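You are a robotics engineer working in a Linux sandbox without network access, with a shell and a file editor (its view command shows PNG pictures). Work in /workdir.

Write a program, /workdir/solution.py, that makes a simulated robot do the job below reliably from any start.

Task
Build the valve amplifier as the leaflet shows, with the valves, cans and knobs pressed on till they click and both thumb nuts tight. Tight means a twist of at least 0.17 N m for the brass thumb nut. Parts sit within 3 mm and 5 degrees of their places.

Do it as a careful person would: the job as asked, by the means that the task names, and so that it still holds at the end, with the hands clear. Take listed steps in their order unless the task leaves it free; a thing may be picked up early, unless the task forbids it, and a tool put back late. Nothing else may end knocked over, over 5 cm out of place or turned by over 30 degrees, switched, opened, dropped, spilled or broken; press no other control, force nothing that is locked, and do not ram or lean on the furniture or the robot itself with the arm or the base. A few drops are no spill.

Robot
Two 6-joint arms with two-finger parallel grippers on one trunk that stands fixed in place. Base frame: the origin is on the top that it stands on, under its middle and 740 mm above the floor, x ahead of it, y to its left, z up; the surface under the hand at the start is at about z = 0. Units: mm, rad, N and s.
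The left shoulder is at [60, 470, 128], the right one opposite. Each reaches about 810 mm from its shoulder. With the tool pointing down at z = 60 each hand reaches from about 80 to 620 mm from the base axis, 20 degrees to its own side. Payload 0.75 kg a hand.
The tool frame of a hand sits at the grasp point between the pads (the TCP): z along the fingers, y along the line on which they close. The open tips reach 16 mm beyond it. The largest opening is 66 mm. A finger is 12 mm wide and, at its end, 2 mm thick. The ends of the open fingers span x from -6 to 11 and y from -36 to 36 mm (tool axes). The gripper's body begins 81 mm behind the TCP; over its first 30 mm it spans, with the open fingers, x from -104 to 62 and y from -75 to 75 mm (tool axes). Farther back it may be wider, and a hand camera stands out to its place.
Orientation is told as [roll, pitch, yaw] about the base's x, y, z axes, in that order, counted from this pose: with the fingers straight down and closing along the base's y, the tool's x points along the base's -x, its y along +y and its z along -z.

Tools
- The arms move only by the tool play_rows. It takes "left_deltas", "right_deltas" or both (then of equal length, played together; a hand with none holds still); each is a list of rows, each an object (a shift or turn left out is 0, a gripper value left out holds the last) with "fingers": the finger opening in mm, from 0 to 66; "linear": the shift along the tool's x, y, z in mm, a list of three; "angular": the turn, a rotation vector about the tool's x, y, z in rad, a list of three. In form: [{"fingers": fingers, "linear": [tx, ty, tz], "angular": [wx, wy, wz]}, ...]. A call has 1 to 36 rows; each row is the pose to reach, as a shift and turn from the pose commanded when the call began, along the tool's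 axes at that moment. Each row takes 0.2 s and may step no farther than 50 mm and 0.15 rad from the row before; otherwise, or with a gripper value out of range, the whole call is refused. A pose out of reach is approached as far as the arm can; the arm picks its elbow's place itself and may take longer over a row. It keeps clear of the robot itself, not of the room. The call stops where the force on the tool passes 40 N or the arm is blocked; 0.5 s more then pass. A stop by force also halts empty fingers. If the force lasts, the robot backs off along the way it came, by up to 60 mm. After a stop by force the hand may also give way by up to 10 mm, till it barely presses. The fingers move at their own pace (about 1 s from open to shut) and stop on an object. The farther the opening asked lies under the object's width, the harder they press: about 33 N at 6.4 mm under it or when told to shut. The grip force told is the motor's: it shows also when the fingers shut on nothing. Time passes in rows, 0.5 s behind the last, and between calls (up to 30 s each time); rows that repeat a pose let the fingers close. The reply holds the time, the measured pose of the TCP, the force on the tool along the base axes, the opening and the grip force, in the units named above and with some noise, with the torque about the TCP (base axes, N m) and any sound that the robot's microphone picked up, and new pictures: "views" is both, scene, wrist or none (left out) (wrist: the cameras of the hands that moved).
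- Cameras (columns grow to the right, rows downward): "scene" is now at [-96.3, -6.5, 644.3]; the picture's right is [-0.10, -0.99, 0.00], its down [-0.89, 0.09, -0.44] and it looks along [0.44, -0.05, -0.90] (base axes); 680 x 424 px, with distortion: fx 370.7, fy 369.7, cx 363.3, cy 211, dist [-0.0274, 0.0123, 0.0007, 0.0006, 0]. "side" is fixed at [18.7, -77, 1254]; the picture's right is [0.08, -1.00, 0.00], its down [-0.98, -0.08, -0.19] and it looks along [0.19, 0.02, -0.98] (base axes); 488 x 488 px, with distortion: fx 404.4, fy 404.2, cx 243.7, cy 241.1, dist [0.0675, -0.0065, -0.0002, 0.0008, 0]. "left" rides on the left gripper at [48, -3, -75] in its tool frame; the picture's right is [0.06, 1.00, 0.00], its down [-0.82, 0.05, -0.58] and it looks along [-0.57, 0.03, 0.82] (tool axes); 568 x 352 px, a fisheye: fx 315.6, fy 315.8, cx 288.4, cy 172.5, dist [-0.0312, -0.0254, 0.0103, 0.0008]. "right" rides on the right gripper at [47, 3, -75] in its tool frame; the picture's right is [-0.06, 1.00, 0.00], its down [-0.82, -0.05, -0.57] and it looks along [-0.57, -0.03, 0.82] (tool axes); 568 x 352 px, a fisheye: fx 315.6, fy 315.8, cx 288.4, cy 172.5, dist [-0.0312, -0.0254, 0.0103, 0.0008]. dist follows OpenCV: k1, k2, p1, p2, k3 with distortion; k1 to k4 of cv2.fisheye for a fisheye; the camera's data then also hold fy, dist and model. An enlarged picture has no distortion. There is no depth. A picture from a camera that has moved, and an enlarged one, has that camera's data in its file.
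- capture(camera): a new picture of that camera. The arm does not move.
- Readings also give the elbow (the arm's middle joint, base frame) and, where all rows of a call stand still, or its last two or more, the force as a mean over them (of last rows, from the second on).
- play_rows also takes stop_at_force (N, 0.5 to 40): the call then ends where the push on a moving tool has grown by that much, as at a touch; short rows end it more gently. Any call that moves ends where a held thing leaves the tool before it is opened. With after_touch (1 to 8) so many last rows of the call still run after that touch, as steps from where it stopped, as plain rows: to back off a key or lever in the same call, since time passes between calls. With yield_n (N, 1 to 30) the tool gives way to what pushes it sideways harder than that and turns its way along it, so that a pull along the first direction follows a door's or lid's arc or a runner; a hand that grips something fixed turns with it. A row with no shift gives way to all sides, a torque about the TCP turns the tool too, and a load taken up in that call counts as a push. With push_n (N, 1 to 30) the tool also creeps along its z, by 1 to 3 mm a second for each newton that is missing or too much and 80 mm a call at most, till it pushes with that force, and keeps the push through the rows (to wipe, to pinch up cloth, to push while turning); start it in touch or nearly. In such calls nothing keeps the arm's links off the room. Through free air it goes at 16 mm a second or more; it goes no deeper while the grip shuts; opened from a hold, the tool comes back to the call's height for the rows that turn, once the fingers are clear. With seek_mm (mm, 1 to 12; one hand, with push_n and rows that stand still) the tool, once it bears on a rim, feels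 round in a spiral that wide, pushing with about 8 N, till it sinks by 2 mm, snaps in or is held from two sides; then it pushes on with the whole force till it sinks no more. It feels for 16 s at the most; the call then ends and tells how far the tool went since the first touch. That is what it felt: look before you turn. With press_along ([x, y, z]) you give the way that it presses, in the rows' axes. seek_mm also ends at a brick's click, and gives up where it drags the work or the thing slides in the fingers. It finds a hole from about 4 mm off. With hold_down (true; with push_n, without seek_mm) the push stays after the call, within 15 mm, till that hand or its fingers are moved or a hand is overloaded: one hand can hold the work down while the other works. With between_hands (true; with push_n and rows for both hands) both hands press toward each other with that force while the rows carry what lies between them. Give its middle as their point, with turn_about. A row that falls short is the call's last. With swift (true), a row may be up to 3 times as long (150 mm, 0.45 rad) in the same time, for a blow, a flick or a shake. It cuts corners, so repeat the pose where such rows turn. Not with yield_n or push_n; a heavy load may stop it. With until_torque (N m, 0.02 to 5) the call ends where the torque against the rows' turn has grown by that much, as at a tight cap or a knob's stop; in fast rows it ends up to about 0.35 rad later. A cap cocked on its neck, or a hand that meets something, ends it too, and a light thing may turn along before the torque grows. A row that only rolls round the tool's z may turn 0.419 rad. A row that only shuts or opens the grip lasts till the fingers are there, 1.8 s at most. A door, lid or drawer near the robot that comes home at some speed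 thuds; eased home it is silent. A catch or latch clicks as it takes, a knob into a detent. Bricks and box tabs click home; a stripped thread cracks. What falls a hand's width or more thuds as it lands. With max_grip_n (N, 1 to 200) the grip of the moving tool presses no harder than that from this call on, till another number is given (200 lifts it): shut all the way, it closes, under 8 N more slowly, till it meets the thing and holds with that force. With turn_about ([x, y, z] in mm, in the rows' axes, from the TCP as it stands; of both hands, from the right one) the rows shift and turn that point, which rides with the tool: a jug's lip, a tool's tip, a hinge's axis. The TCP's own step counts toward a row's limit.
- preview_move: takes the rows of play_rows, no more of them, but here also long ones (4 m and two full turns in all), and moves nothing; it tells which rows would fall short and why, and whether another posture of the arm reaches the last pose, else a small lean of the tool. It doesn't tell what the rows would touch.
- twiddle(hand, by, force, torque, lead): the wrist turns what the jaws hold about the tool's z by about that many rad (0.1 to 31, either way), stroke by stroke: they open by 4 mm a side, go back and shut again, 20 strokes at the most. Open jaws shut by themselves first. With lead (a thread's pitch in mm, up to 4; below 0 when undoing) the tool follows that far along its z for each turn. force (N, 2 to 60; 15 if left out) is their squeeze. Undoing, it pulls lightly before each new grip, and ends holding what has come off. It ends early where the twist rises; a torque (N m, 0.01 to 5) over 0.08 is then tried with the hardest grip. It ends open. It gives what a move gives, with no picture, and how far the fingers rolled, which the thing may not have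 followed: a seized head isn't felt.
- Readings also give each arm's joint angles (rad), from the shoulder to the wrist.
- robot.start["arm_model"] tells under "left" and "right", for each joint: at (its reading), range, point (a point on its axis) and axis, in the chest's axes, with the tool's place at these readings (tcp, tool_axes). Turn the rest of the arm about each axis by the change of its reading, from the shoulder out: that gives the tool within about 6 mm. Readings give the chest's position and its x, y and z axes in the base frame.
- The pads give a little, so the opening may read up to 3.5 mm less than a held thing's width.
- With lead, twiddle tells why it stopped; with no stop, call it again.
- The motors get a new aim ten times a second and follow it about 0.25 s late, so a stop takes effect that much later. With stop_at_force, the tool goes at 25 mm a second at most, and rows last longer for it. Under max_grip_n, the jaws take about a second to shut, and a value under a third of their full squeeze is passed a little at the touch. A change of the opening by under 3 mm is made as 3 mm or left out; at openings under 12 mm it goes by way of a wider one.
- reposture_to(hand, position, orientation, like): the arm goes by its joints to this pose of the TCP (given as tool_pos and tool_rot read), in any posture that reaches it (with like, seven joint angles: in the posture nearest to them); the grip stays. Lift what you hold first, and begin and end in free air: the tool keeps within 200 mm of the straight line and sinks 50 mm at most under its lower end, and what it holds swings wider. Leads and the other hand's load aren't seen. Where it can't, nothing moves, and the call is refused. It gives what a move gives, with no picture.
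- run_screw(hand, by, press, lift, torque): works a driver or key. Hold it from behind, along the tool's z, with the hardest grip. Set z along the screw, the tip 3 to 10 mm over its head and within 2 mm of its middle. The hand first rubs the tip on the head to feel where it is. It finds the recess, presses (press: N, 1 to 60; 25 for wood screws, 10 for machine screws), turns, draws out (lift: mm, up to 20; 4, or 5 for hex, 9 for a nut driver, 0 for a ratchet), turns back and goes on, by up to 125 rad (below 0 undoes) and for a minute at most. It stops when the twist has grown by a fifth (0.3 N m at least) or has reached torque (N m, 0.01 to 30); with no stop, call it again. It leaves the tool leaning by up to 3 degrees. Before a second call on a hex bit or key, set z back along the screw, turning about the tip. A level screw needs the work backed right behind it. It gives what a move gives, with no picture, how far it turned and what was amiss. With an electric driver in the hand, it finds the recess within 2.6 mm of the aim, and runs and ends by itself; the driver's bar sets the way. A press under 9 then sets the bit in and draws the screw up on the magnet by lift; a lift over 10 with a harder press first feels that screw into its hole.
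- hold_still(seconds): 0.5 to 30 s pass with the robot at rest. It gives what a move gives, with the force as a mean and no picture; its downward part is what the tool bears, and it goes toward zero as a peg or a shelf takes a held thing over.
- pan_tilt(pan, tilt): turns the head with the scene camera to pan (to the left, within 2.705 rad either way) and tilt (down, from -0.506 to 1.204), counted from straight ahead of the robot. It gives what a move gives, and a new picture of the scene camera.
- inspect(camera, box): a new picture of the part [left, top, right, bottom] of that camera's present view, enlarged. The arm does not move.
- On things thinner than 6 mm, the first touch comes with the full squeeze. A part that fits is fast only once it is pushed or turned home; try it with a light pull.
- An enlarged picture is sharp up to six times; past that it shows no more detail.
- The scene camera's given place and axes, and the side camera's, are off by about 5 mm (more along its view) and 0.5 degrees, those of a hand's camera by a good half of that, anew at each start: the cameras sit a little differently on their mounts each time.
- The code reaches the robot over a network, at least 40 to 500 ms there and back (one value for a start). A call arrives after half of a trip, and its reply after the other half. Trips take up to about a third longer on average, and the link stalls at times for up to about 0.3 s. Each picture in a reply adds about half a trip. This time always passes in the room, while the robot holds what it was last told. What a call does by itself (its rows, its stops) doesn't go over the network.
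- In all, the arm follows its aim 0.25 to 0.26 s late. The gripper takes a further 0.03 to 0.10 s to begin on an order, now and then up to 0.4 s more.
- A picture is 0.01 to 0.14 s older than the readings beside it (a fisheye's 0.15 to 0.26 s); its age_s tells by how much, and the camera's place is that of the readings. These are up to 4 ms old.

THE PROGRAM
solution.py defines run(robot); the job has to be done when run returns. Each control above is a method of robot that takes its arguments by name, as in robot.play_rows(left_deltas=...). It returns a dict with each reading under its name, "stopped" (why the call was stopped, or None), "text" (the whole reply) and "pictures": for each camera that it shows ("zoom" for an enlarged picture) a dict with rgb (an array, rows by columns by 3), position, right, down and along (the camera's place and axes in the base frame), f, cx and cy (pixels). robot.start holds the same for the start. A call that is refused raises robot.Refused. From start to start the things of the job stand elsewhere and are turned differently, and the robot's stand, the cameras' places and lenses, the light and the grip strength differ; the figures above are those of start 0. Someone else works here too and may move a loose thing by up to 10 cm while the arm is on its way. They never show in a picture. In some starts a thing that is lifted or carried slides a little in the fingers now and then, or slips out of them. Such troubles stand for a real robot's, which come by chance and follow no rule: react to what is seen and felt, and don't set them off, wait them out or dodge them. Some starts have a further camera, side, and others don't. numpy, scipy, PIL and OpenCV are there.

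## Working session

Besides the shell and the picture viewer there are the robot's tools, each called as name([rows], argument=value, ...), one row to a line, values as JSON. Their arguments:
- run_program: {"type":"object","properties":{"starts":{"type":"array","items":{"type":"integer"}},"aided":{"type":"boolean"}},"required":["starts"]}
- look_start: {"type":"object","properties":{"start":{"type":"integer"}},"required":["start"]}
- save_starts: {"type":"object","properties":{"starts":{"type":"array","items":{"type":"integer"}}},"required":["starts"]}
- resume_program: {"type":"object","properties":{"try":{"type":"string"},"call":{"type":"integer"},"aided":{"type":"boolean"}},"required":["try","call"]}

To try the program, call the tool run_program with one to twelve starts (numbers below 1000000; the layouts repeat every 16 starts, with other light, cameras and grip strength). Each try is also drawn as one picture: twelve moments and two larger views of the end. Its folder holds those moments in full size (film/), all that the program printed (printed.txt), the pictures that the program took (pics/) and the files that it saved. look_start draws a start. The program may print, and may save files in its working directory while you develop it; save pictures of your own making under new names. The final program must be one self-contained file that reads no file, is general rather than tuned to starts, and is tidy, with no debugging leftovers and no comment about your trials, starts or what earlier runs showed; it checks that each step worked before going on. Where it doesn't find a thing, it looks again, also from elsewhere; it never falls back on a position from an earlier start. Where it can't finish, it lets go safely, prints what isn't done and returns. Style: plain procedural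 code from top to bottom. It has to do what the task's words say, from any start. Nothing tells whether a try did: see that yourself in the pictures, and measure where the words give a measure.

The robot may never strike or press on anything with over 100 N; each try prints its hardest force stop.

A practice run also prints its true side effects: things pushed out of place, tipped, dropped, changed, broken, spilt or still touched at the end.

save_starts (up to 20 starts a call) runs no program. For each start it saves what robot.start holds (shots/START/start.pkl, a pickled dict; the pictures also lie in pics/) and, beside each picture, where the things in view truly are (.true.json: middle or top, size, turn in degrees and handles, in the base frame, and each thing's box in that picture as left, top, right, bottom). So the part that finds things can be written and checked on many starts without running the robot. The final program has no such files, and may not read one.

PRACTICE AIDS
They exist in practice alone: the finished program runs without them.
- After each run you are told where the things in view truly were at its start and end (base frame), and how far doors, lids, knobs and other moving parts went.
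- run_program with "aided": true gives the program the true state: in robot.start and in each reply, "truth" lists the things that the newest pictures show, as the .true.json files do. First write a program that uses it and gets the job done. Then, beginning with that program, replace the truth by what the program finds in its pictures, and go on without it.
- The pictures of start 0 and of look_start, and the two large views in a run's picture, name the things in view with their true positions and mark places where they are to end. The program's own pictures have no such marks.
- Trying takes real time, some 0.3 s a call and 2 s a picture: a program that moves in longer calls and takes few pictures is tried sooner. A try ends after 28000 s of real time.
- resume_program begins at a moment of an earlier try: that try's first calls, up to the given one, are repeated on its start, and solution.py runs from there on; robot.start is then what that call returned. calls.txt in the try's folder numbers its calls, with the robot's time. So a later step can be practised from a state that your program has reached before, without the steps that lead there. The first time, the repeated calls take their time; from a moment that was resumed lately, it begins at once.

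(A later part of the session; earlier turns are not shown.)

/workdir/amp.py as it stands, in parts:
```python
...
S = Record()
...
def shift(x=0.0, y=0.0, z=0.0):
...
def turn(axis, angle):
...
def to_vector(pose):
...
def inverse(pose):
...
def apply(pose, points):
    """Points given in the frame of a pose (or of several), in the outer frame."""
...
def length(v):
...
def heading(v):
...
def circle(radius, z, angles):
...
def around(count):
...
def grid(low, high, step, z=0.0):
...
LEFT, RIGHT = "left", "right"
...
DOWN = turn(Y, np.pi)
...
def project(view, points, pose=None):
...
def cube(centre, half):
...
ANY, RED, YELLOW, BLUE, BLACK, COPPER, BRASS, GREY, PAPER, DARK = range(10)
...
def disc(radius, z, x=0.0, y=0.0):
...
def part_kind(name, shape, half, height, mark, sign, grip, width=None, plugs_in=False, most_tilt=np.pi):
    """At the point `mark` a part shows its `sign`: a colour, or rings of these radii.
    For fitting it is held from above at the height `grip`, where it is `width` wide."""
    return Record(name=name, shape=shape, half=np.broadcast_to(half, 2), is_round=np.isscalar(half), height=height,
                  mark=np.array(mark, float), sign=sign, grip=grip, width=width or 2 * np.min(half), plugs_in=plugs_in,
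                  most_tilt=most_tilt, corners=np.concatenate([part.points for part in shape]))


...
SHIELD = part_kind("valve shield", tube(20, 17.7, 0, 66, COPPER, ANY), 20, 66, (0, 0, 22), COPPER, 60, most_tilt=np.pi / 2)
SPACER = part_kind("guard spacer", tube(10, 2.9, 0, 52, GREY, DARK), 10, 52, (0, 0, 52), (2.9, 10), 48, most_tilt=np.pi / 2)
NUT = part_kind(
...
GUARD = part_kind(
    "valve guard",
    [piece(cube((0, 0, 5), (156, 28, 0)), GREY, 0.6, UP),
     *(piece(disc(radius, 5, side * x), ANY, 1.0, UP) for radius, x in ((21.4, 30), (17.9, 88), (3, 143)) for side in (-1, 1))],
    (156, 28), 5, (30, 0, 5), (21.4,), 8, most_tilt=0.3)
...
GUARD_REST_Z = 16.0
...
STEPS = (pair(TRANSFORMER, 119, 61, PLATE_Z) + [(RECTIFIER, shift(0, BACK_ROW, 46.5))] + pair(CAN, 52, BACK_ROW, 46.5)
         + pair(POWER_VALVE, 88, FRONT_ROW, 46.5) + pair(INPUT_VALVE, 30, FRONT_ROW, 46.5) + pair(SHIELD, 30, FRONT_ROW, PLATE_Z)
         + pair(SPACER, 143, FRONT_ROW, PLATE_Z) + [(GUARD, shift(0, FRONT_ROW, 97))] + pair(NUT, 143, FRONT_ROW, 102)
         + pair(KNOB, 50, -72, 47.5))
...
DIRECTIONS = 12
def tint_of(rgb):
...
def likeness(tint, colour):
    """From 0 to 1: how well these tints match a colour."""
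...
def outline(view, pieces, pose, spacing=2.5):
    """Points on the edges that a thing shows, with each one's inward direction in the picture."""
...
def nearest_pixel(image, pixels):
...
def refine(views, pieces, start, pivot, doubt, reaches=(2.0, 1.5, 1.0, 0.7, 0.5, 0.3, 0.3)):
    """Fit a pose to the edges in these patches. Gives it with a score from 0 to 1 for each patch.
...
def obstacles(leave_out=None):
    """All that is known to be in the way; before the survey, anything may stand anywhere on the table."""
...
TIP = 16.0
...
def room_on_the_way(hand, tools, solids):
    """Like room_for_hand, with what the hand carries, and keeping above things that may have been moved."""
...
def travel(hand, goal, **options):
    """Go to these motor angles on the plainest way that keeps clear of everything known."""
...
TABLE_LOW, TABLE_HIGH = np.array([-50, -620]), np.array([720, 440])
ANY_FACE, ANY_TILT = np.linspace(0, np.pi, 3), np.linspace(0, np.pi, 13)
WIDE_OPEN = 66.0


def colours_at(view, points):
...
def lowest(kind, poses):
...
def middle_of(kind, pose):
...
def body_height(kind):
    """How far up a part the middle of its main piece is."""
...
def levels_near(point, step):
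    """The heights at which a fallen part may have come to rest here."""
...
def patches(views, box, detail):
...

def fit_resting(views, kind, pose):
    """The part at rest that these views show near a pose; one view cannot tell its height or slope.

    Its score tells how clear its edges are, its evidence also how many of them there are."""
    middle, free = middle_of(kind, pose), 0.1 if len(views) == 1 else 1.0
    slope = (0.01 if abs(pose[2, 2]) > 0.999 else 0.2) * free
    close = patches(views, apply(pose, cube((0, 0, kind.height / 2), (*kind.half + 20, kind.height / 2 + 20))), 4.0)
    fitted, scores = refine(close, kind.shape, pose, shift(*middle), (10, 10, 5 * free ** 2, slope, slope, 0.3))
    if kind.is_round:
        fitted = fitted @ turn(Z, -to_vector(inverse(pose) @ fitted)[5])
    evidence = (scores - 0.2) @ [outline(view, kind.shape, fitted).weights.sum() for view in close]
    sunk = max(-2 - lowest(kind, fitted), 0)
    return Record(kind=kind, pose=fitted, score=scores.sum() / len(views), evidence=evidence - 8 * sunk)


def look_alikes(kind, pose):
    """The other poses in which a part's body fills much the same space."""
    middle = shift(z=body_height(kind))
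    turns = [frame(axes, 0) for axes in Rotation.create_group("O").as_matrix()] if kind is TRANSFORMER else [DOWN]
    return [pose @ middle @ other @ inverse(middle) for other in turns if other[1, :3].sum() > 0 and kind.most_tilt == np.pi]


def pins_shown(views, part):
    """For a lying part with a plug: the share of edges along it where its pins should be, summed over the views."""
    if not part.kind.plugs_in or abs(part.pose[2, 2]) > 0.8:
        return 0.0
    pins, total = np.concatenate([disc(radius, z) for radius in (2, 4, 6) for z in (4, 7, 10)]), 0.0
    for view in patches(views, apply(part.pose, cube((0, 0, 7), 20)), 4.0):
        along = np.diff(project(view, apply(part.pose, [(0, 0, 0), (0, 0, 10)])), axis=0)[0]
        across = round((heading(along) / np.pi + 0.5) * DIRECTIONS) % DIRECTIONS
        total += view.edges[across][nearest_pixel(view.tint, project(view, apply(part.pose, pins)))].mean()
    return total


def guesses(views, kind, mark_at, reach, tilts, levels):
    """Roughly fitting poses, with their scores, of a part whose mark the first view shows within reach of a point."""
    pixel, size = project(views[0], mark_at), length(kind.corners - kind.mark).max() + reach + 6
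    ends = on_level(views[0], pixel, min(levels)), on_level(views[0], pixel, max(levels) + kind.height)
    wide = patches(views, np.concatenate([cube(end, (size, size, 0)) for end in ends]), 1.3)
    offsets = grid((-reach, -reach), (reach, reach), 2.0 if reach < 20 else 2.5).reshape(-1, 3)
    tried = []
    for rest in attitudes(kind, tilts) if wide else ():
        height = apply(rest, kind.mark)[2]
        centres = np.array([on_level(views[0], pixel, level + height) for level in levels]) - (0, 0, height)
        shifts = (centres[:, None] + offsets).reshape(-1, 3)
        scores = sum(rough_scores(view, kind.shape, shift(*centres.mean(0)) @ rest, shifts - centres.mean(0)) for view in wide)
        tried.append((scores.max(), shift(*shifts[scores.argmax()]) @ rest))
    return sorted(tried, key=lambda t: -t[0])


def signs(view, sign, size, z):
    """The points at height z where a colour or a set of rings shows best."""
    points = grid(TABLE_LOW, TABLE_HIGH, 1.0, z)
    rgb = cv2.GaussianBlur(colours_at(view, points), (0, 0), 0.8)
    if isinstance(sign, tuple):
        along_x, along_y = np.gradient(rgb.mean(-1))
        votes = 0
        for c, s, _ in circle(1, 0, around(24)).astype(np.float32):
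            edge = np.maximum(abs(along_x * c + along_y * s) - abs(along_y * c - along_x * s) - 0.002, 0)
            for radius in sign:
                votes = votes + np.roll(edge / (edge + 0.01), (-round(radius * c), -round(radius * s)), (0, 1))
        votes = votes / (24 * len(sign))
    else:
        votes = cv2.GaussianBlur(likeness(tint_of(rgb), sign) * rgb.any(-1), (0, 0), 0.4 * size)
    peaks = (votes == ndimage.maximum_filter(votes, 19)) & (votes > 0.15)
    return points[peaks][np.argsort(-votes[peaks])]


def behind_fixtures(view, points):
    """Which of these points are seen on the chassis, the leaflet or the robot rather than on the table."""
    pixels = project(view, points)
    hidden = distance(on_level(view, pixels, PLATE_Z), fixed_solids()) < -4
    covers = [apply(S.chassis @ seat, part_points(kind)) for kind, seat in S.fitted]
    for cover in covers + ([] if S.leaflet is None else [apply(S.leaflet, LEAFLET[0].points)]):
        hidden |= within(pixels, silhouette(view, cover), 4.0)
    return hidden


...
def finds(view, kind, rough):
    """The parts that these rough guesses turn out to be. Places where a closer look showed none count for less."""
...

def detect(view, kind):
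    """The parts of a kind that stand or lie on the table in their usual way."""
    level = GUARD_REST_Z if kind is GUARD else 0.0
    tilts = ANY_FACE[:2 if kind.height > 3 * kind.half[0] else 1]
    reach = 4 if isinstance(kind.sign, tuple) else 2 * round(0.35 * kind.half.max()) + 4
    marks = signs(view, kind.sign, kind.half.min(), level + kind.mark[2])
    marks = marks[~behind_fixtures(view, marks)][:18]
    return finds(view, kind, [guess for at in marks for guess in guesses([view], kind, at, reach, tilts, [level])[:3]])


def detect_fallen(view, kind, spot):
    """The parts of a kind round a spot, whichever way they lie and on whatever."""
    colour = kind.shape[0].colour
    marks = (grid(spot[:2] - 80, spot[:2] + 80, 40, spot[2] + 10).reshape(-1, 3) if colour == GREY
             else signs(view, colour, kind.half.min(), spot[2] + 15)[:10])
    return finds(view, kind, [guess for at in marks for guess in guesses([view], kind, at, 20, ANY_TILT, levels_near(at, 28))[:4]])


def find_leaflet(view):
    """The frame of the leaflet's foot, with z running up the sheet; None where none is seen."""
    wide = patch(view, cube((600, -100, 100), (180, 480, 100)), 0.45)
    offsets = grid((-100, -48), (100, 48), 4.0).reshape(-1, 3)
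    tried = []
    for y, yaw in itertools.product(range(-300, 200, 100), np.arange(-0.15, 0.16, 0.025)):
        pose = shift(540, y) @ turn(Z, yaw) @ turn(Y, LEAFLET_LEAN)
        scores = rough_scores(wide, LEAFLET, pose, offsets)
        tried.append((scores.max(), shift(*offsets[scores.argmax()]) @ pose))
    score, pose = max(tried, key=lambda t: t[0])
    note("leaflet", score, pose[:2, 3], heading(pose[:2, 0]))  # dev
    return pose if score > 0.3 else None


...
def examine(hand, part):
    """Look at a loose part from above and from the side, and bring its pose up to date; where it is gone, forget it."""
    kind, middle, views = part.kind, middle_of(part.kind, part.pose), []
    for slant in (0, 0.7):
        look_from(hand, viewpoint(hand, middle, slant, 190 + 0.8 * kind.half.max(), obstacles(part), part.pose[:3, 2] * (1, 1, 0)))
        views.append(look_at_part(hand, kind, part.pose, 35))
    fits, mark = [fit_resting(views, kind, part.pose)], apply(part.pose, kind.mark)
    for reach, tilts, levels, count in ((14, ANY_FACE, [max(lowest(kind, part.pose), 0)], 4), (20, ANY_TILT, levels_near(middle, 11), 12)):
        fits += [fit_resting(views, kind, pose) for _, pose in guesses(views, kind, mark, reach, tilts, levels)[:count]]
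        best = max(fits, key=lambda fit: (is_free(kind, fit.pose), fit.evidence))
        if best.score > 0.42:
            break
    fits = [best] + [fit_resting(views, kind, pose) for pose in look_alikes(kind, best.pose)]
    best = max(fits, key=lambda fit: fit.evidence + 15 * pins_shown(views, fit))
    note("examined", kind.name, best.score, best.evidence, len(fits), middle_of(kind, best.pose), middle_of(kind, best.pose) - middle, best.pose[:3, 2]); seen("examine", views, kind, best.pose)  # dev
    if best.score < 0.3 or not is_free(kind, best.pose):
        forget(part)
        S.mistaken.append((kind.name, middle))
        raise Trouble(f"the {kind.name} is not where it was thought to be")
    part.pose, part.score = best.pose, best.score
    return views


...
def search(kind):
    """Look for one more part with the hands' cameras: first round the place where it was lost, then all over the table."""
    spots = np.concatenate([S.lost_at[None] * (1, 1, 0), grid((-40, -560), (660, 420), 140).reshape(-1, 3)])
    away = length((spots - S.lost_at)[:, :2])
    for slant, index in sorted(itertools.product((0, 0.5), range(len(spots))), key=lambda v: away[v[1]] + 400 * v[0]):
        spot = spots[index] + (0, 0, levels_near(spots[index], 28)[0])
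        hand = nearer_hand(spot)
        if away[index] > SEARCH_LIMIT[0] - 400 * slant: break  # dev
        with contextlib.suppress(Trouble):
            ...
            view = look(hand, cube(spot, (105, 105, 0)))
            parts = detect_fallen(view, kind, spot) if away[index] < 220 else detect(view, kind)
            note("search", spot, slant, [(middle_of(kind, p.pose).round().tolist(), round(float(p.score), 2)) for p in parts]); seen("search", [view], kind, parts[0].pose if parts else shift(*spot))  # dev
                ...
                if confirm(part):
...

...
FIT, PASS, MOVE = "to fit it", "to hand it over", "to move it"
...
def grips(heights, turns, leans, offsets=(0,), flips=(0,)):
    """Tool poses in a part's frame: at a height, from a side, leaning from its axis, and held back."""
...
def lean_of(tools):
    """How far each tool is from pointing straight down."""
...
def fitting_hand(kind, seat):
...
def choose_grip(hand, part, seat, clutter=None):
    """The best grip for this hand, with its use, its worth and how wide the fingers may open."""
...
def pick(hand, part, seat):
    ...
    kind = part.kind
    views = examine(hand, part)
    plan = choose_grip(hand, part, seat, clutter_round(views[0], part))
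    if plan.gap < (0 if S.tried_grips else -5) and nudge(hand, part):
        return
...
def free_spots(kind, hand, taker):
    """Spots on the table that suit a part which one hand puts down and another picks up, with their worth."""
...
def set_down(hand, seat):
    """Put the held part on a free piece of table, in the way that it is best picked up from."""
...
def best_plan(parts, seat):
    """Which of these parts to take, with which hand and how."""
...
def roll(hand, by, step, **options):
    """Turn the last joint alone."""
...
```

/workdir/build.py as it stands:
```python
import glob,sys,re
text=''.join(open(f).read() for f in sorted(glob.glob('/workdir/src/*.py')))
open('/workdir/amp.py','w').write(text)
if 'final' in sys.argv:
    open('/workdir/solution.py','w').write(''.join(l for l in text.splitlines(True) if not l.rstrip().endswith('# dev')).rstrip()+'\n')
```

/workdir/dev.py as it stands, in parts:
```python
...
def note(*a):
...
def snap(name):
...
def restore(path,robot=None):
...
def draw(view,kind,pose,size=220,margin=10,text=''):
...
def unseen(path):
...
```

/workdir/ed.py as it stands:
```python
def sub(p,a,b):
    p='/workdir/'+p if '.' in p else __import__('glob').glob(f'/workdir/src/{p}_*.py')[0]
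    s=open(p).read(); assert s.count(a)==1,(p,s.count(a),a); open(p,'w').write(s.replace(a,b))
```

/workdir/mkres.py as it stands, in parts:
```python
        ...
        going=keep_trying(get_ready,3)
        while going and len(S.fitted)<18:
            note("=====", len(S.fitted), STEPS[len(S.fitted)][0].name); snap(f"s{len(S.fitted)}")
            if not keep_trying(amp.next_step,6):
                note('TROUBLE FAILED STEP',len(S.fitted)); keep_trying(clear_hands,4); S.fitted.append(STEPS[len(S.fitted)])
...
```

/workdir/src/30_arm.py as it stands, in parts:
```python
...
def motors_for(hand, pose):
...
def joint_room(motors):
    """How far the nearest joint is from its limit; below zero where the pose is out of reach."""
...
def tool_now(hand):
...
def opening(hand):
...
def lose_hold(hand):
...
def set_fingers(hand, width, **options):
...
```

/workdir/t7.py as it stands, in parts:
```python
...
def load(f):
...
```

```bash
cd /workdir; cat > f2.py <<'E'
import builtins,time
from dev import *
import amp
from amp import *
P=builtins.print
restore('runs/032_start12/s14.pkl')
amp.free_spots=lambda kind,hand,taker:(lambda g:(g,np.full(len(g),35.)))(grid((200,-520),(400,-400),25).reshape(-1,3))
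class Stop(Exception): pass
def ap(hand,pose): raise Stop
amp.approach=ap
for kind,seat in (STEPS[14],STEPS[16],STEPS[11],STEPS[9],STEPS[0],STEPS[3]):
  for tilt,head in ((np.pi,0),(np.pi/2,0),(np.pi/2,2.),(np.pi/2,-2.)):
    if tilt>kind.most_tilt: continue
    S.loose=[]
    pose=shift(380,-420)@turn(Z,head)@turn(Y,tilt); pose=shift(z=-lowest(kind,pose))@pose
    part=Record(kind=kind,pose=pose,score=.5); S.loose=[part]
    P('--',kind.name,tilt,head)
    for i in range(4):
        t=time.time(); plan,_=best_plan([part],seat)
        P('  pick',plan.hand,plan.use,'worth %.1f room %.1f'%(plan.worth,plan.room),'lean %.2f'%lean_of(part.pose@plan.pose),'centre in tool',apply(inverse(plan.pose),(0,0,body_height(kind))),'%.1fs'%(time.time()-t))
        if plan.use!=MOVE: break
        S.loose=[]; S.arms[plan.hand].held=Record(kind=kind,pose=inverse(plan.pose)); S.now[plan.hand+'_gripper_width']=kind.width
        got=[]
        amp.note=lambda *a:(got.append(a),note(*a))
        t=time.time()
        try: set_down(plan.hand,seat)
        except Stop: pass
        P('   %.1fs'%(time.time()-t))
        S.arms[plan.hand].held=None
        a=got[-1]; z=a[3]; pose=turn(Z,heading(z))@turn(Y,np.arccos(np.clip(z[2],-1,1))); pose=shift(*(a[2]-middle_of(kind,pose)))@pose
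        part=Record(kind=kind,pose=pose,score=.5); S.loose=[part]
E
python3 f2.py 2>&1 | cut -c1-170
```

```text
-- thumb nut 3.141592653589793 0
  pick right to move it worth -56.1 room 9.4 lean 0.63 centre in tool [-1.76  0.   16.43] 2.0s
set down right [ 400.  -420.    12.2] [-0.71  0.71  0.  ] [-0.7   0.7  -0.17] -0.83 [-0.49  0.49 -0.72] 15
   21.9s
  pick right to move it worth -25.8 room 10.0 lean 0.63 centre in tool [ 2.43  0.   10.76] 0.8s
set down right [ 300. -420.    7.] [0. 0. 1.] [ 0.24 -0.24  0.94] 31.59 [ 0.39 -0.39 -0.83] 16
   11.5s
  pick right to move it worth -16.1 room 30.0 lean 0.00 centre in tool [0.  0.  9.5] 0.1s
set down right [ 250. -520.    7.] [0. 0. 1.] [ 0. -0.  1.] 38.80 [ 0. -0. -1.] 8
   1.1s
  pick right to move it worth -16.2 room 28.0 lean 0.00 centre in tool [0.  0.  9.5] 0.0s
set down right [ 250. -520.    7.] [0. 0. 1.] [0. 0. 1.] 38.80 [ 0. -0. -1.] 8
   0.9s
-- thumb nut 1.5707963267948966 0
  pick right to move it worth -26.7 room 10.0 lean 0.63 centre in tool [ 2.43  0.   10.76] 1.8s
set down right [ 300. -420.    7.] [0. 0. 1.] [ 0.24 -0.24  0.94] 31.59 [ 0.39 -0.39 -0.83] 16
   15.4s
  pick right to move it worth -16.1 room 30.0 lean 0.00 centre in tool [0.  0.  9.5] 0.1s
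set down right [ 250. -520.    7.] [0. 0. 1.] [ 0. -0.  1.] 38.80 [ 0. -0. -1.] 8
   1.4s
  pick right to move it worth -16.2 room 28.0 lean 0.00 centre in tool [0.  0.  9.5] 0.1s
set down right [ 250. -520.    7.] [0. 0. 1.] [0. 0. 1.] 38.80 [ 0. -0. -1.] 8
   1.4s
  pick right to move it worth -16.2 room 28.0 lean 0.00 centre in tool [0.  0.  9.5] 0.1s
set down right [ 250. -520.    7.] [0. 0. 1.] [0. 0. 1.] 38.80 [ 0. -0. -1.] 8
   1.4s
-- thumb nut 1.5707963267948966 2.0
  pick right to move it worth -29.0 room 16.9 lean 0.63 centre in tool [ 0. -0.  9.] 1.9s
set down right [ 300. -420.    7.] [0. 0. 1.] [ 0.24 -0.24  0.94] 31.59 [ 0.39 -0.39 -0.83] 16
   12.0s
  pick right to move it worth -16.1 room 30.0 lean 0.00 centre in tool [0.  0.  9.5] 0.0s
set down right [ 250. -520.    7.] [0. 0. 1.] [ 0. -0.  1.] 38.80 [ 0. -0. -1.] 8
   1.2s
  pick right to move it worth -16.2 room 28.0 lean 0.00 centre in tool [0.  0.  9.5] 0.1s
set down right [ 250. -520.    7.] [0. 0. 1.] [0. 0. 1.] 38.80 [ 0. -0. -1.] 8
   1.6s
  pick right to move it worth -16.2 room 28.0 lean 0.00 centre in tool [0.  0.  9.5] 0.1s
set down right [ 250. -520.    7.] [0. 0. 1.] [0. 0. 1.] 38.80 [ 0. -0. -1.] 8
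   1.2s
-- thumb nut 1.5707963267948966 -2.0
  pick right to move it worth -27.2 room 10.0 lean 0.63 centre in tool [ 2.43  0.   10.76] 2.0s
set down right [ 300. -420.    7.] [0. 0. 1.] [ 0.24 -0.24  0.94] 31.59 [ 0.39 -0.39 -0.83] 16
   15.5s
  pick right to move it worth -16.1 room 30.0 lean 0.00 centre in tool [0.  0.  9.5] 0.1s
set down right [ 250. -520.    7.] [0. 0. 1.] [ 0. -0.  1.] 38.80 [ 0. -0. -1.] 8
   1.4s
  pick right to move it worth -16.2 room 28.0 lean 0.00 centre in tool [0.  0.  9.5] 0.1s
set down right [ 250. -520.    7.] [0. 0. 1.] [0. 0. 1.] 38.80 [ 0. -0. -1.] 8
   1.4s
  pick right to move it worth -16.2 room 28.0 lean 0.00 centre in tool [0.  0.  9.5] 0.1s
set down right [ 250. -520.    7.] [0. 0. 1.] [0. 0. 1.] 38.80 [ 0. -0. -1.] 8
   1.6s
-- knob 3.141592653589793 0
  pick right to move it worth -50.4 room 10.9 lean 0.63 centre in tool [-0.  0. 14.] 2.1s
set down right [ 375.  -420.    13.7] [-0.71  0.71  0.  ] [-0.69  0.69 -0.19] 2.01 [-0.48  0.48 -0.73] 15
   22.4s
  pick right to move it worth -23.7 room 9.1 lean 0.63 centre in tool [2.43 0.   7.76] 1.1s
set down right [ 300. -420.    9.] [0. 0. 1.] [ 0.23 -0.23  0.95] 53.59 [ 0.41 -0.41 -0.82] 16
   9.6s
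  pick right to fit it worth 5.9 room 30.0 lean 0.00 centre in tool [ 0.  0. 10.] 0.1s
-- knob 1.5707963267948966 0
  pick right to move it worth -24.5 room 9.1 lean 0.63 centre in tool [2.43 0.   7.76] 1.3s
set down right [ 300. -420.    9.] [0. 0. 1.] [ 0.23 -0.23  0.95] 53.59 [ 0.41 -0.41 -0.82] 16
   10.6s
  pick right to fit it worth 5.9 room 30.0 lean 0.00 centre in tool [ 0.  0. 10.] 0.1s
-- knob 1.5707963267948966 2.0
  pick right to move it worth -28.2 room 11.7 lean 0.63 centre in tool [-2.43  0.    7.76] 0.9s
set down right [ 300. -420.    9.] [0. 0. 1.] [ 0.23 -0.23  0.95] 53.59 [ 0.41 -0.41 -0.82] 16
   9.2s
  pick right to fit it worth 5.9 room 30.0 lean 0.00 centre in tool [ 0.  0. 10.] 0.1s
-- knob 1.5707963267948966 -2.0
  pick right to move it worth -25.0 room 9.1 lean 0.63 centre in tool [2.43 0.   7.76] 1.4s
set down right [ 300. -420.    9.] [0. 0. 1.] [ 0.23 -0.23  0.95] 53.59 [ 0.41 -0.41 -0.82] 16
   7.9s
  pick right to fit it worth 5.9 room 30.0 lean 0.00 centre in tool [ 0.  0. 10.] 0.0s
-- guard spacer 1.5707963267948966 0
  pick right to move it worth -24.1 room 10.2 lean 0.63 centre in tool [ 0. -0. 12.] 0.9s
set down right [ 300. -420.   26.] [0. 0. 1.] [ 0.04 -0.04  1.  ] 51.56 [ 0.55 -0.55 -0.64] 15
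   12.3s
  pick right to fit it worth 0.8 room 54.0 lean 0.26 centre in tool [ 5.66  0.   21.26] 0.1s
-- guard spacer 1.5707963267948966 2.0
  pick right to move it worth -24.2 room 10.2 lean 0.63 centre in tool [ 0. -0. 12.] 1.0s
set down right [ 300. -420.   26.] [0. 0. 1.] [-0.04  0.04 -1.  ] 51.56 [ 0.55 -0.55 -0.64] 15
   10.9s
  pick right to fit it worth 0.8 room 54.0 lean 0.26 centre in tool [ 5.66  0.   21.26] 0.1s
-- guard spacer 1.5707963267948966 -2.0
  pick right to move it worth -23.4 room 10.2 lean 0.63 centre in tool [ 0. -0. 12.] 1.2s
set down right [ 300. -420.   26.] [0. 0. 1.] [-0.04  0.04 -1.  ] 51.56 [ 0.55 -0.55 -0.64] 15
   10.9s
  pick right to fit it worth 0.8 room 54.0 lean 0.26 centre in tool [ 5.66  0.   21.26] 0.1s
-- valve shield 1.5707963267948966 0
  pick right to move it worth -20.9 room 15.4 lean 0.63 centre in tool [0. 0. 6.] 0.8s
set down right [ 300. -420.   33.] [0. 0. 1.] [ 0.06 -0.06  1.  ] 57.35 [ 0.53 -0.53 -0.66] 15
   7.5s
  pick right to fit it worth 6.0 room 54.0 lean 0.00 centre in tool [ 0.  0. 27.] 0.1s
-- valve shield 1.5707963267948966 2.0
  pick right to move it worth -21.0 room 15.4 lean 0.63 centre in tool [0. 0. 6.] 0.8s
set down right [ 300. -420.   33.] [0. 0. 1.] [-0.06  0.06 -1.  ] 57.35 [ 0.53 -0.53 -0.66] 15
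   7.3s
  pick right to fit it worth 6.0 room 54.0 lean 0.00 centre in tool [ 0.  0. 27.] 0.1s
-- valve shield 1.5707963267948966 -2.0
  pick right to move it worth -20.2 room 15.4 lean 0.63 centre in tool [0. 0. 6.] 0.9s
set down right [ 300. -420.   33.] [0. 0. 1.] [-0.06  0.06 -1.  ] 57.35 [ 0.53 -0.53 -0.66] 15
   7.3s
  pick right to fit it worth 6.0 room 54.0 lean 0.00 centre in tool [ 0.  0. 27.] 0.0s
-- output transformer 3.141592653589793 0
  pick right to move it worth -42.8 room 16.2 lean 0.63 centre in tool [5.29 0.   4.72] 0.5s
set down right [ 375. -420.   26.] [-0.71  0.71  0.  ] [-0.7   0.7  -0.14] 6.77 [-0.51  0.51 -0.69] 16
   9.8s
  pick right to move it worth -22.6 room 17.1 lean 0.63 centre in tool [ 7.28  0.   11.29] 0.4s
set down right [ 300. -420.   25.] [0. 0. 1.] [0. 0. 1.] 52.55 [ 0.57 -0.57 -0.59] 16
   4.8s
  pick right to fit it worth 0.0 room 54.0 lean 0.26 centre in tool [-4.37  0.   16.43] 0.0s
-- output transformer 1.5707963267948966 0
  pick right to move it worth -23.5 room 21.4 lean 0.63 centre in tool [ 7.28  0.   11.29] 0.5s
set down right [ 300. -420.   25.] [0. 0. 1.] [0. 0. 1.] 52.55 [ 0.57 -0.57 -0.59] 16
   4.4s
  pick right to fit it worth 0.0 room 54.0 lean 0.26 centre in tool [-4.37  0.   16.43] 0.0s
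-- output transformer 1.5707963267948966 2.0
  pick right to move it worth -25.5 room 9.6 lean 0.79 centre in tool [6.36 0.   7.64] 0.5s
set down right [ 300. -420.   25.] [0. 0. 1.] [ 0.09 -0.09  0.99] 52.02 [ 0.43 -0.43 -0.79] 16
   4.3s
  pick right to fit it worth 0.0 room 54.0 lean 0.26 centre in tool [-4.37  0.   16.43] 0.0s
-- output transformer 1.5707963267948966 -2.0
  pick right to move it worth -24.0 room 21.4 lean 0.63 centre in tool [ 7.28  0.   11.29] 0.5s
set down right [ 300. -420.   25.] [0. 0. 1.] [0. 0. 1.] 52.55 [ 0.57 -0.57 -0.59] 16
   4.1s
  pick right to fit it worth 0.0 room 54.0 lean 0.26 centre in tool [-4.37  0.   16.43] 0.0s
-- capacitor can 3.141592653589793 0
  pick right to move it worth -22.8 room 54.0 lean 0.34 centre in tool [-7.03 -0.   29.79] 0.3s
set down right [ 375. -420.   15.] [-0.71  0.71  0.  ] [-0.65  0.65 -0.38] 31.53 [-0.53  0.53 -0.67] 7
   2.0s
  pick right to move it worth -16.1 room 54.0 lean 0.00 centre in tool [-21.  -0.  10.] 0.3s
set down right [ 250. -520.   15.] [ 0.71 -0.71  0.  ] [ 0.71 -0.71  0.  ] 38.81 [-0.  0. -1.] 8
   2.3s
  pick right to move it worth -16.2 room 28.3 lean 0.00 centre in tool [ 6. -0. 10.] 0.2s
set down right [ 250. -520.   15.] [ 0.71 -0.71  0.  ] [ 0.71 -0.71  0.  ] 38.81 [-0. -0. -1.] 8
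   2.2s
  pick right to move it worth -16.2 room 28.3 lean 0.00 centre in tool [ 6. -0. 10.] 0.3s
set down right [ 250. -520.   15.] [ 0.71 -0.71  0.  ] [ 0.71 -0.71  0.  ] 38.81 [-0. -0. -1.] 8
   2.3s
-- capacitor can 1.5707963267948966 0
  pick right to move it worth -16.8 room 54.0 lean 0.00 centre in tool [ 4.  0. 10.] 0.2s
set down right [ 250. -520.   15.] [-0.71  0.71  0.  ] [-0.71  0.71  0.  ] 38.81 [ 0. -0. -1.] 8
   2.2s
  pick right to move it worth -16.2 room 27.6 lean 0.00 centre in tool [-6. -0. 10.] 0.2s
set down right [ 250. -520.   15.] [ 0.71 -0.71  0.  ] [ 0.71 -0.71  0.  ] 38.81 [-0.  0. -1.] 8
   2.2s
  pick right to move it worth -16.2 room 28.3 lean 0.00 centre in tool [ 6. -0. 10.] 0.2s
set down right [ 250. -520.   15.] [ 0.71 -0.71  0.  ] [ 0.71 -0.71  0.  ] 38.81 [-0. -0. -1.] 8
   2.3s
  pick right to move it worth -16.2 room 28.3 lean 0.00 centre in tool [ 6. -0. 10.] 0.3s
set down right [ 250. -520.   15.] [ 0.71 -0.71  0.  ] [ 0.71 -0.71  0.  ] 38.81 [-0. -0. -1.] 8
   2.2s
-- capacitor can 1.5707963267948966 2.0
  pick right to move it worth -16.3 room 41.6 lean 0.00 centre in tool [-21.  -0.  10.] 0.3s
set down right [ 250. -520.   15.] [ 0.71 -0.71  0.  ] [ 0.71 -0.71  0.  ] 38.81 [-0.  0. -1.] 8
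   2.1s
  pick right to move it worth -16.2 room 28.3 lean 0.00 centre in tool [ 6. -0. 10.] 0.4s
set down right [ 250. -520.   15.] [ 0.71 -0.71  0.  ] [ 0.71 -0.71  0.  ] 38.81 [-0. -0. -1.] 8
   2.5s
  pick right to move it worth -16.2 room 28.3 lean 0.00 centre in tool [ 6. -0. 10.] 0.3s
set down right [ 250. -520.   15.] [ 0.71 -0.71  0.  ] [ 0.71 -0.71  0.  ] 38.81 [-0. -0. -1.] 8
   2.5s
  pick right to move it worth -16.2 room 28.3 lean 0.00 centre in tool [ 6. -0. 10.] 0.3s
set down right [ 250. -520.   15.] [ 0.71 -0.71  0.  ] [ 0.71 -0.71  0.  ] 38.81 [-0. -0. -1.] 8
   2.5s
-- capacitor can 1.5707963267948966 -2.0
  pick right to move it worth -16.5 room 54.0 lean 0.00 centre in tool [21.  0. 10.] 0.3s
set down right [ 250. -520.   15.] [ 0.71 -0.71  0.  ] [ 0.71 -0.71  0.  ] 38.81 [-0. -0. -1.] 8
   2.5s
  pick right to move it worth -16.2 room 28.3 lean 0.00 centre in tool [ 6. -0. 10.] 0.3s
set down right [ 250. -520.   15.] [ 0.71 -0.71  0.  ] [ 0.71 -0.71  0.  ] 38.81 [-0. -0. -1.] 8
   2.5s
  pick right to move it worth -16.2 room 28.3 lean 0.00 centre in tool [ 6. -0. 10.] 0.3s
set down right [ 250. -520.   15.] [ 0.71 -0.71  0.  ] [ 0.71 -0.71  0.  ] 38.81 [-0. -0. -1.] 8
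   2.4s
  pick right to move it worth -16.2 room 28.3 lean 0.00 centre in tool [ 6. -0. 10.] 0.2s
set down right [ 250. -520.   15.] [ 0.71 -0.71  0.  ] [ 0.71 -0.71  0.  ] 38.81 [-0. -0. -1.] 8
   2.2s
```

```bash
cd /workdir; python3 - <<'E'
from ed import sub
sub('60','''    spots, spot_worth = free_spots(kind, hand, LEFT if kind.plugs_in else fitting_hand(kind, seat))
''','''    taker = LEFT if kind.plugs_in else fitting_hand(kind, seat)
    spots, spot_worth = free_spots(kind, hand, taker)
''')
sub('60','''            next_grip = max(-150, *(choose_grip(taker, part, seat).worth for taker in (LEFT, RIGHT)))
            choices.append((worth[best] + next_grip, tools[best], part))
''','''            choices.append((worth[best] + max(choose_grip(taker, part, seat).worth, -150), tools[best], part))
''')
E
python3 build.py; cat > f3.py <<'E'
import glob,builtins,pickle,sys
from dev import *
import amp
from amp import *
P=builtins.print
ims=[];last=None;n=0
for f in sorted(glob.glob('runs/033_*/seen/*_examine.pkl')):
    d=pickle.load(open(f,'rb'))
    if d[1]!='guard spacer' or abs(d[2][2,2])>0.95: continue
    m=middle_of(SPACER,d[2])
    if last is not None and length(m-last)<15: continue
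    last=m
    views,kind,pose=unseen(f)
    close=patches(views,apply(pose,cube((0,0,26),(30,30,46))),4.0)
    sc=refine(close,kind.shape,pose,pose,(1e-3,)*6,(0.3,))[1]
    if sc.mean()<0.3: continue
    n+=1
    ims.append(np.hstack([draw(v,kind,pose,150,14,t) for v,t in zip(views,('%s %s z%d'%(f[14:16],f[22:26],lowest(kind,pose)),'%.2f %.2f'%tuple(sc)))]))
P(n)
ims=ims[:50]
while len(ims)%5: ims.append(ims[0]*0)
cv2.imwrite('v/a.png',np.vstack([np.hstack(ims[i:i+5]) for i in range(0,len(ims),5)])[...,::-1])
E
python3 f3.py
```

```text
30
```

View /workdir/v/a.png

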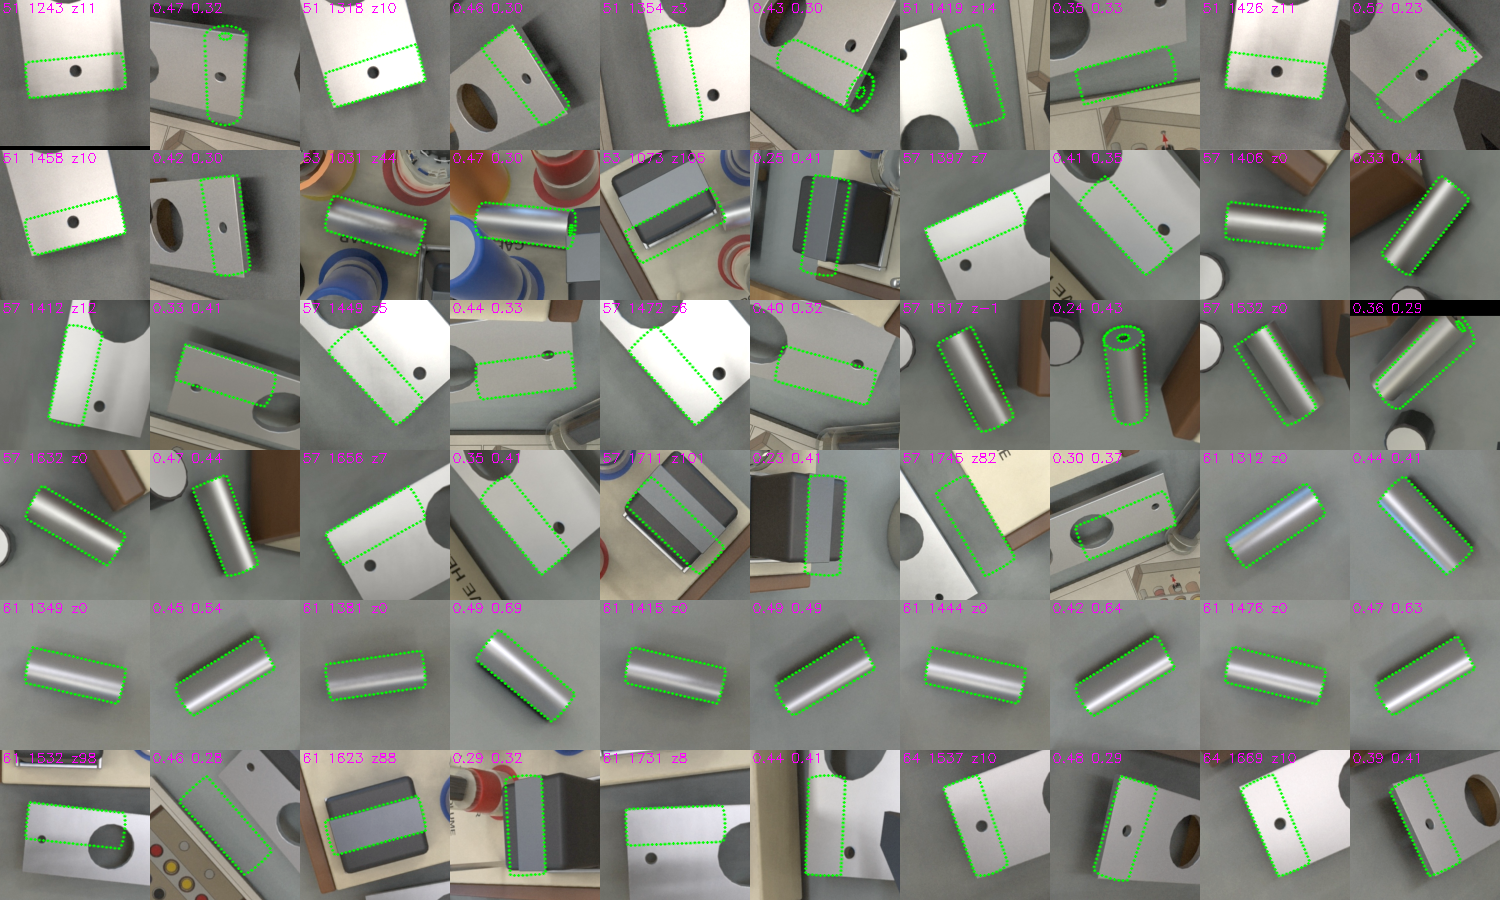

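```bash
cd /workdir; cat > p2.py <<'E'
from ed import sub
s=open('src/55_find.py').read()
a=s.index('def pins_shown('); b=s.index('def guesses(')
s=s[:a]+s[b:]
a=s.index('def fit_resting('); b=s.index('def look_alikes(')
s=s[:a]+'''def streaks_in(view, pose, radius, heights):
    """From 0 to 1: how much of this piece of a lying part is streaked along its axis, as by pins or by a sheen."""
    points = np.concatenate([disc(share * radius, z) for share in (0.3, 0.65, 1) for z in heights])
    along = np.diff(project(view, apply(pose, [(0, 0, 0), (0, 0, 10)])), axis=0)[0]
    across = round((heading(along) / np.pi + 0.5) * DIRECTIONS) % DIRECTIONS
    return view.edges[across][nearest_pixel(view.tint, project(view, apply(pose, points)))].mean()


def fit_resting(views, kind, pose):
    """The part at rest that these views show near a pose; one view cannot tell its height or slope.

    Its score tells how clear its edges are, its evidence also how many of them there are."""
    middle, free = middle_of(kind, pose), 0.1 if len(views) == 1 else 1.0
    slope = (0.01 if abs(pose[2, 2]) > 0.999 else 0.2) * free
    close = patches(views, apply(pose, cube((0, 0, kind.height / 2), (*kind.half + 20, kind.height / 2 + 20))), 4.0)
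    fitted, scores = refine(close, kind.shape, pose, shift(*middle), (10, 10, 5 * free ** 2, slope, slope, 0.3))
    if kind.is_round:
        fitted = fitted @ turn(Z, -to_vector(inverse(pose) @ fitted)[5])
    lying = abs(fitted[2, 2]) < 0.85
    if kind is SPACER and lying:  # only its sheen tells it from other grey things
        sheen = sum(streaks_in(view, fitted, 6.5, range(6, 47, 5)) for view in close) / len(views)
        scores = scores * np.interp(sheen, (0.1, 0.5), (0.3, 1.2))
    pins = sum(streaks_in(view, fitted, 6, (4, 7, 10)) for view in close) if kind.plugs_in and lying else 0.0
    evidence = (scores - 0.2) @ [outline(view, kind.shape, fitted).weights.sum() for view in close]
    sunk = max(-2 - lowest(kind, fitted), 0)
    return Record(kind=kind, pose=fitted, score=scores.sum() / len(views), evidence=evidence - 8 * sunk, pins=pins)


'''+s[b:]
a=s.index('def signs('); b=s.index('def behind_fixtures(')
s=s[:a]+'''def signs(view, sign, size, z):
    """The points at height z where a colour, a set of rings or a rod's sheen shows best."""
    points = grid(TABLE_LOW, TABLE_HIGH, 1.0, z)
    rgb = cv2.GaussianBlur(colours_at(view, points), (0, 0), 0.8)
    along_x, along_y = np.gradient(rgb.mean(-1))

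    def edges(c, s):
        edge = np.maximum(abs(along_x * c + along_y * s) - abs(along_y * c - along_x * s) - 0.002, 0)
        return edge / (edge + 0.01)

    ways = circle(1, 0, around(24))[:, :2].astype(np.float32)
    if isinstance(sign, tuple):
        votes = sum(np.roll(edges(c, s), (-round(radius * c), -round(radius * s)), (0, 1)) for c, s in ways for radius in sign)
        votes = votes / (24 * len(sign))
    elif sign == SHEEN:
        x, y = np.mgrid[-24:25, -24:25]
        rods = [np.float32((abs(x * c + y * s) < 7) & (abs(y * c - x * s) < 23)) for c, s in ways[:12]]
        grey = likeness(tint_of(rgb), GREY)
        votes = np.max([cv2.filter2D(edges(*way) * grey, -1, rod / rod.sum()) for way, rod in zip(ways, rods)], 0)
    else:
        votes = cv2.GaussianBlur(likeness(tint_of(rgb), sign) * rgb.any(-1), (0, 0), 0.4 * size)
    peaks = (votes == ndimage.maximum_filter(votes, 19)) & (votes > 0.15)
    return points[peaks][np.argsort(-votes[peaks])]


'''+s[b:]
a=s.index('def detect('); b=s.index('def find_leaflet(')
s=s[:a]+'''def usual_marks(view, kind, level):
    """Where the marks of parts may be that stand or lie at this level in their usual way."""
    height = kind.height if isinstance(kind.sign, tuple) else kind.mark[2]
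    return signs(view, kind.sign, kind.half.min(), level + height) + (0, 0, kind.mark[2] - height)


def detect(view, kind):
    """The parts of a kind that stand or lie on the table in their usual way."""
    level = GUARD_REST_Z if kind is GUARD else 0.0
    tilts = ANY_FACE[:2 if kind.plugs_in or kind is SHIELD else 1]
    reach = 4 if isinstance(kind.sign, tuple) else 2 * round(0.35 * kind.half.max()) + 4
    marks = usual_marks(view, kind, level)
    marks = marks[~behind_fixtures(view, marks)][:18]
    return finds(view, kind, [guess for at in marks for guess in guesses([view], kind, at, reach, tilts, [level])[:3]])


def detect_fallen(view, kind, spot):
    """The parts of a kind round a spot, whichever way they lie and on whatever."""
    marks = [] if kind is GUARD else list(signs(view, SHEEN if kind is SPACER else kind.shape[0].colour, kind.half.min(), spot[2] + 15)[:10])
    if isinstance(kind.sign, tuple):
        marks += list(usual_marks(view, kind, spot[2])[:3])
    return finds(view, kind, [guess for at in marks for guess in guesses([view], kind, at, 20, ANY_TILT, levels_near(at, 28))[:4]])


'''+s[b:]
open('src/55_find.py','w').write(s)
sub('55','''fit.evidence + 15 * pins_shown(views, fit))''','''fit.evidence + 15 * fit.pins)''')
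sub('55','''detect_fallen(view, kind, spot) if away[index] < 220 else detect(view, kind)''','''detect_fallen(view, kind, spot)''')
sub('55','''WIDE_OPEN = 66.0
''','''WIDE_OPEN = 66.0
SHEEN = "the sheen of a metal rod"
''')
sub('44','10, 52, (0, 0, 52), (2.9, 10), 48','10, 52, (0, 0, 26), (2.9, 10), 48')
sub('44','''    """At the point `mark` a part shows its `sign`: a colour, or rings of these radii.
''','''    """A part is looked for by its `sign`: a colour at the point `mark`, or rings of these radii on its top, above that point.
''')
sub('60','''    views = examine(hand, part)
    plan = choose_grip''','''    views = examine(hand, part)
    S.lost_at = middle_of(kind, part.pose)
    plan = choose_grip''')
E
python3 p2.py; python3 build.py; cat > f4.py <<'E'
import glob,builtins,pickle,sys
from dev import *
import amp
from amp import *
P=builtins.print
last=None
for f in sorted(glob.glob('runs/033_*/seen/*_examine.pkl')):
    d=pickle.load(open(f,'rb'))
    if d[1]!='guard spacer' or abs(d[2][2,2])>0.95: continue
    m=middle_of(SPACER,d[2])
    if last is not None and length(m-last)<15: continue
    last=m
    views,kind,pose=unseen(f)
    close=patches(views,apply(pose,cube((0,0,26),(30,30,46))),4.0)
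    sc=refine(close,kind.shape,pose,pose,(1e-3,)*6,(0.3,))[1]
    if sc.mean()<0.3: continue
    fit=fit_resting(views,kind,pose)
    P(f[14:16],f[22:26],np.array([streaks_in(v,pose,6.5,range(6,47,5)) for v in close]),'%.2f'%fit.score,end=' | ')
E
python3 f4.py
```

```text
51 1243 [0.08 0.06] 0.12 | 51 1318 [0.08 0.1 ] 0.12 | 51 1354 [0.12 0.06] 0.11 | 51 1419 [0.06 0.1 ] 0.11 | 51 1426 [0.11 0.08] 0.12 | 51 1458 [0.07 0.13] 0.12 | 53 1031 [0.41 0.65] 0.46 | 53 1073 [0.38 0.08] 0.19 | 57 1397 [0.08 0.02] 0.11 | 57 1406 [0.75 0.59] 0.50 | 57 1412 [0.03 0.01] 0.12 | 57 1449 [0.07 0.02] 0.11 | 57 1472 [0.09 0.02] 0.11 | 57 1517 [0.66 0.34] 0.61 | 57 1532 [0.44 0.53] 0.38 | 57 1632 [0.78 0.58] 0.55 | 57 1656 [0.18 0.01] 0.11 | 57 1711 [0.1  0.09] 0.11 | 57 1745 [0.02 0.13] 0.10 | 61 1312 [0.64 0.5 ] 0.51 | 61 1349 [0.65 0.48] 0.59 | 61 1381 [0.48 0.65] 0.71 | 61 1415 [0.56 0.46] 0.59 | 61 1444 [0.66 0.5 ] 0.62 | 61 1476 [0.66 0.52] 0.64 | 61 1532 [0.07 0.06] 0.11 | 61 1623 [0.02 0.05] 0.10 | 61 1731 [0.03 0.04] 0.13 | 64 1537 [0.05 0.07] 0.12 | 64 1669 [0.07 0.11] 0.12 | 
```

```bash
cd /workdir; python3 - <<'E'
from ed import sub
sub('60','''        choices = (grips([kind.grip], around(2), (0, 0.13, -0.13, 0.26, -0.26))[:, None] @ turn(X, np.linspace(-0.12, 0.12, 7))).reshape(-1, 4, 4)
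''','''        choices = grips([kind.grip, TIP + 2], around(2), (0, 0.13, -0.13, 0.26, -0.26))
        choices = (choices[:, None] @ turn(X, np.linspace(-0.12, 0.12, 7))).reshape(-1, 4, 4)
''')
sub('60','''    return choices, np.where(fits, 20 * lean_of(choices) + 80 * askew + 40 * np.maximum(0.3 - reach, 0), np.inf)
''','''    shallow = choices[:, 2, 3] - kind.grip
    return choices, np.where(fits, 20 * lean_of(choices) + 80 * askew + 2 * shallow + 40 * np.maximum(0.3 - reach, 0), np.inf)
''')
E
python3 build.py; cat >> dev.py <<'E'
TOSS=[]; TOSS_LEAN=[1.1]; _hover=amp.hover
def hover(hand,kind,seat):
    from amp import shift,turn,Y,Z,DOWN,motors_for,joint_room,tool_now,obstacles,room_on_the_way,travel,set_fingers,opening
    if len(S.fitted) not in TOSS: return _hover(hand,kind,seat)
    TOSS.remove(len(S.fitted)); a=tool_now(hand)[:3,3]; b=(S.chassis@seat)[:3,3]
    for i in range(500):
        p=a+(b-a)*RND.uniform(0.1,0.9)+RND.normal(0,15,3); p[2]=RND.uniform(70,120)+kind.grip*.5+i*.3
        t=shift(*p)@turn(Z,RND.uniform(0,6.3))@turn(Y,RND.uniform(.4,1)*TOSS_LEAN[0])@DOWN@turn(Z,RND.uniform(0,6.3))
        q=motors_for(hand,t)
        if joint_room(q)>.05 and room_on_the_way(hand,t,obstacles())>15: break
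    travel(hand,q); held=S.arms[hand].held; S.arms[hand].held=None
    set_fingers(hand,min(opening(hand)+12,66)); set_fingers(hand,0); S.arms[hand].held=held
    note('CHAOS',kind.name,hand,p.tolist()); amp.lose_hold(hand)
amp.hover=hover
E
python3 - <<'E'
s=open('/workdir/mkres.py').read()
s=s.replace("while going and len(S.fitted)<18:\n            note(\"=====\", len(S.fitted), STEPS[len(S.fitted)][0].name); snap(f\"s{len(S.fitted)}\")\n            if not","while going and len(S.fitted)<dev.LAST[0]:\n            note(\"=====\", len(S.fitted), STEPS[len(S.fitted)][0].name); snap(f\"s{len(S.fitted)}\")\n            if not")
open('/workdir/mkres.py','w').write(s)
E
echo 'LAST=[18]' >> dev.py
PRE="amp.STEPS[:]=amp.STEPS[11:]+amp.STEPS[:11];;dev.LAST[0]=7;;dev.TOSS[:]=[0,1,3,4,5,6];;amp.SEARCH_LIMIT[0]=420" python3 mkres.py chaos; cat solution.py
```

```text
import sys,os; sys.path.insert(0,'/workdir'); print('numpy' in sys.modules) if 'numpy' in sys.modules else 0; os.environ['OPENBLAS_NUM_THREADS']='1'
import amp
from dev import *; from amp import *
import dev,cProfile
def run(robot):
    prof=cProfile.Profile(); prof.enable() if False else 0
    try:
        amp.STEPS[:]=amp.STEPS[11:]+amp.STEPS[:11]
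        dev.LAST[0]=7
        dev.TOSS[:]=[0,1,3,4,5,6]
        amp.SEARCH_LIMIT[0]=420
        amp.wake(begin(robot)); dev.LIMIT[0]=1500
        going=keep_trying(get_ready,3)
        while going and len(S.fitted)<dev.LAST[0]:
            note("=====", len(S.fitted), STEPS[len(S.fitted)][0].name); snap(f"s{len(S.fitted)}")
            if not keep_trying(amp.next_step,6):
                note('TROUBLE FAILED STEP',len(S.fitted)); keep_trying(clear_hands,4); S.fitted.append(STEPS[len(S.fitted)])
        keep_trying(clear_hands,4)
    except BaseException: note('CRASH',traceback.format_exc()[-1200:])
    note('END',len(S.fitted),'real',time.time()-T0,'cpu',time.process_time())
    prof.disable(); prof.dump_stats('prof')
```

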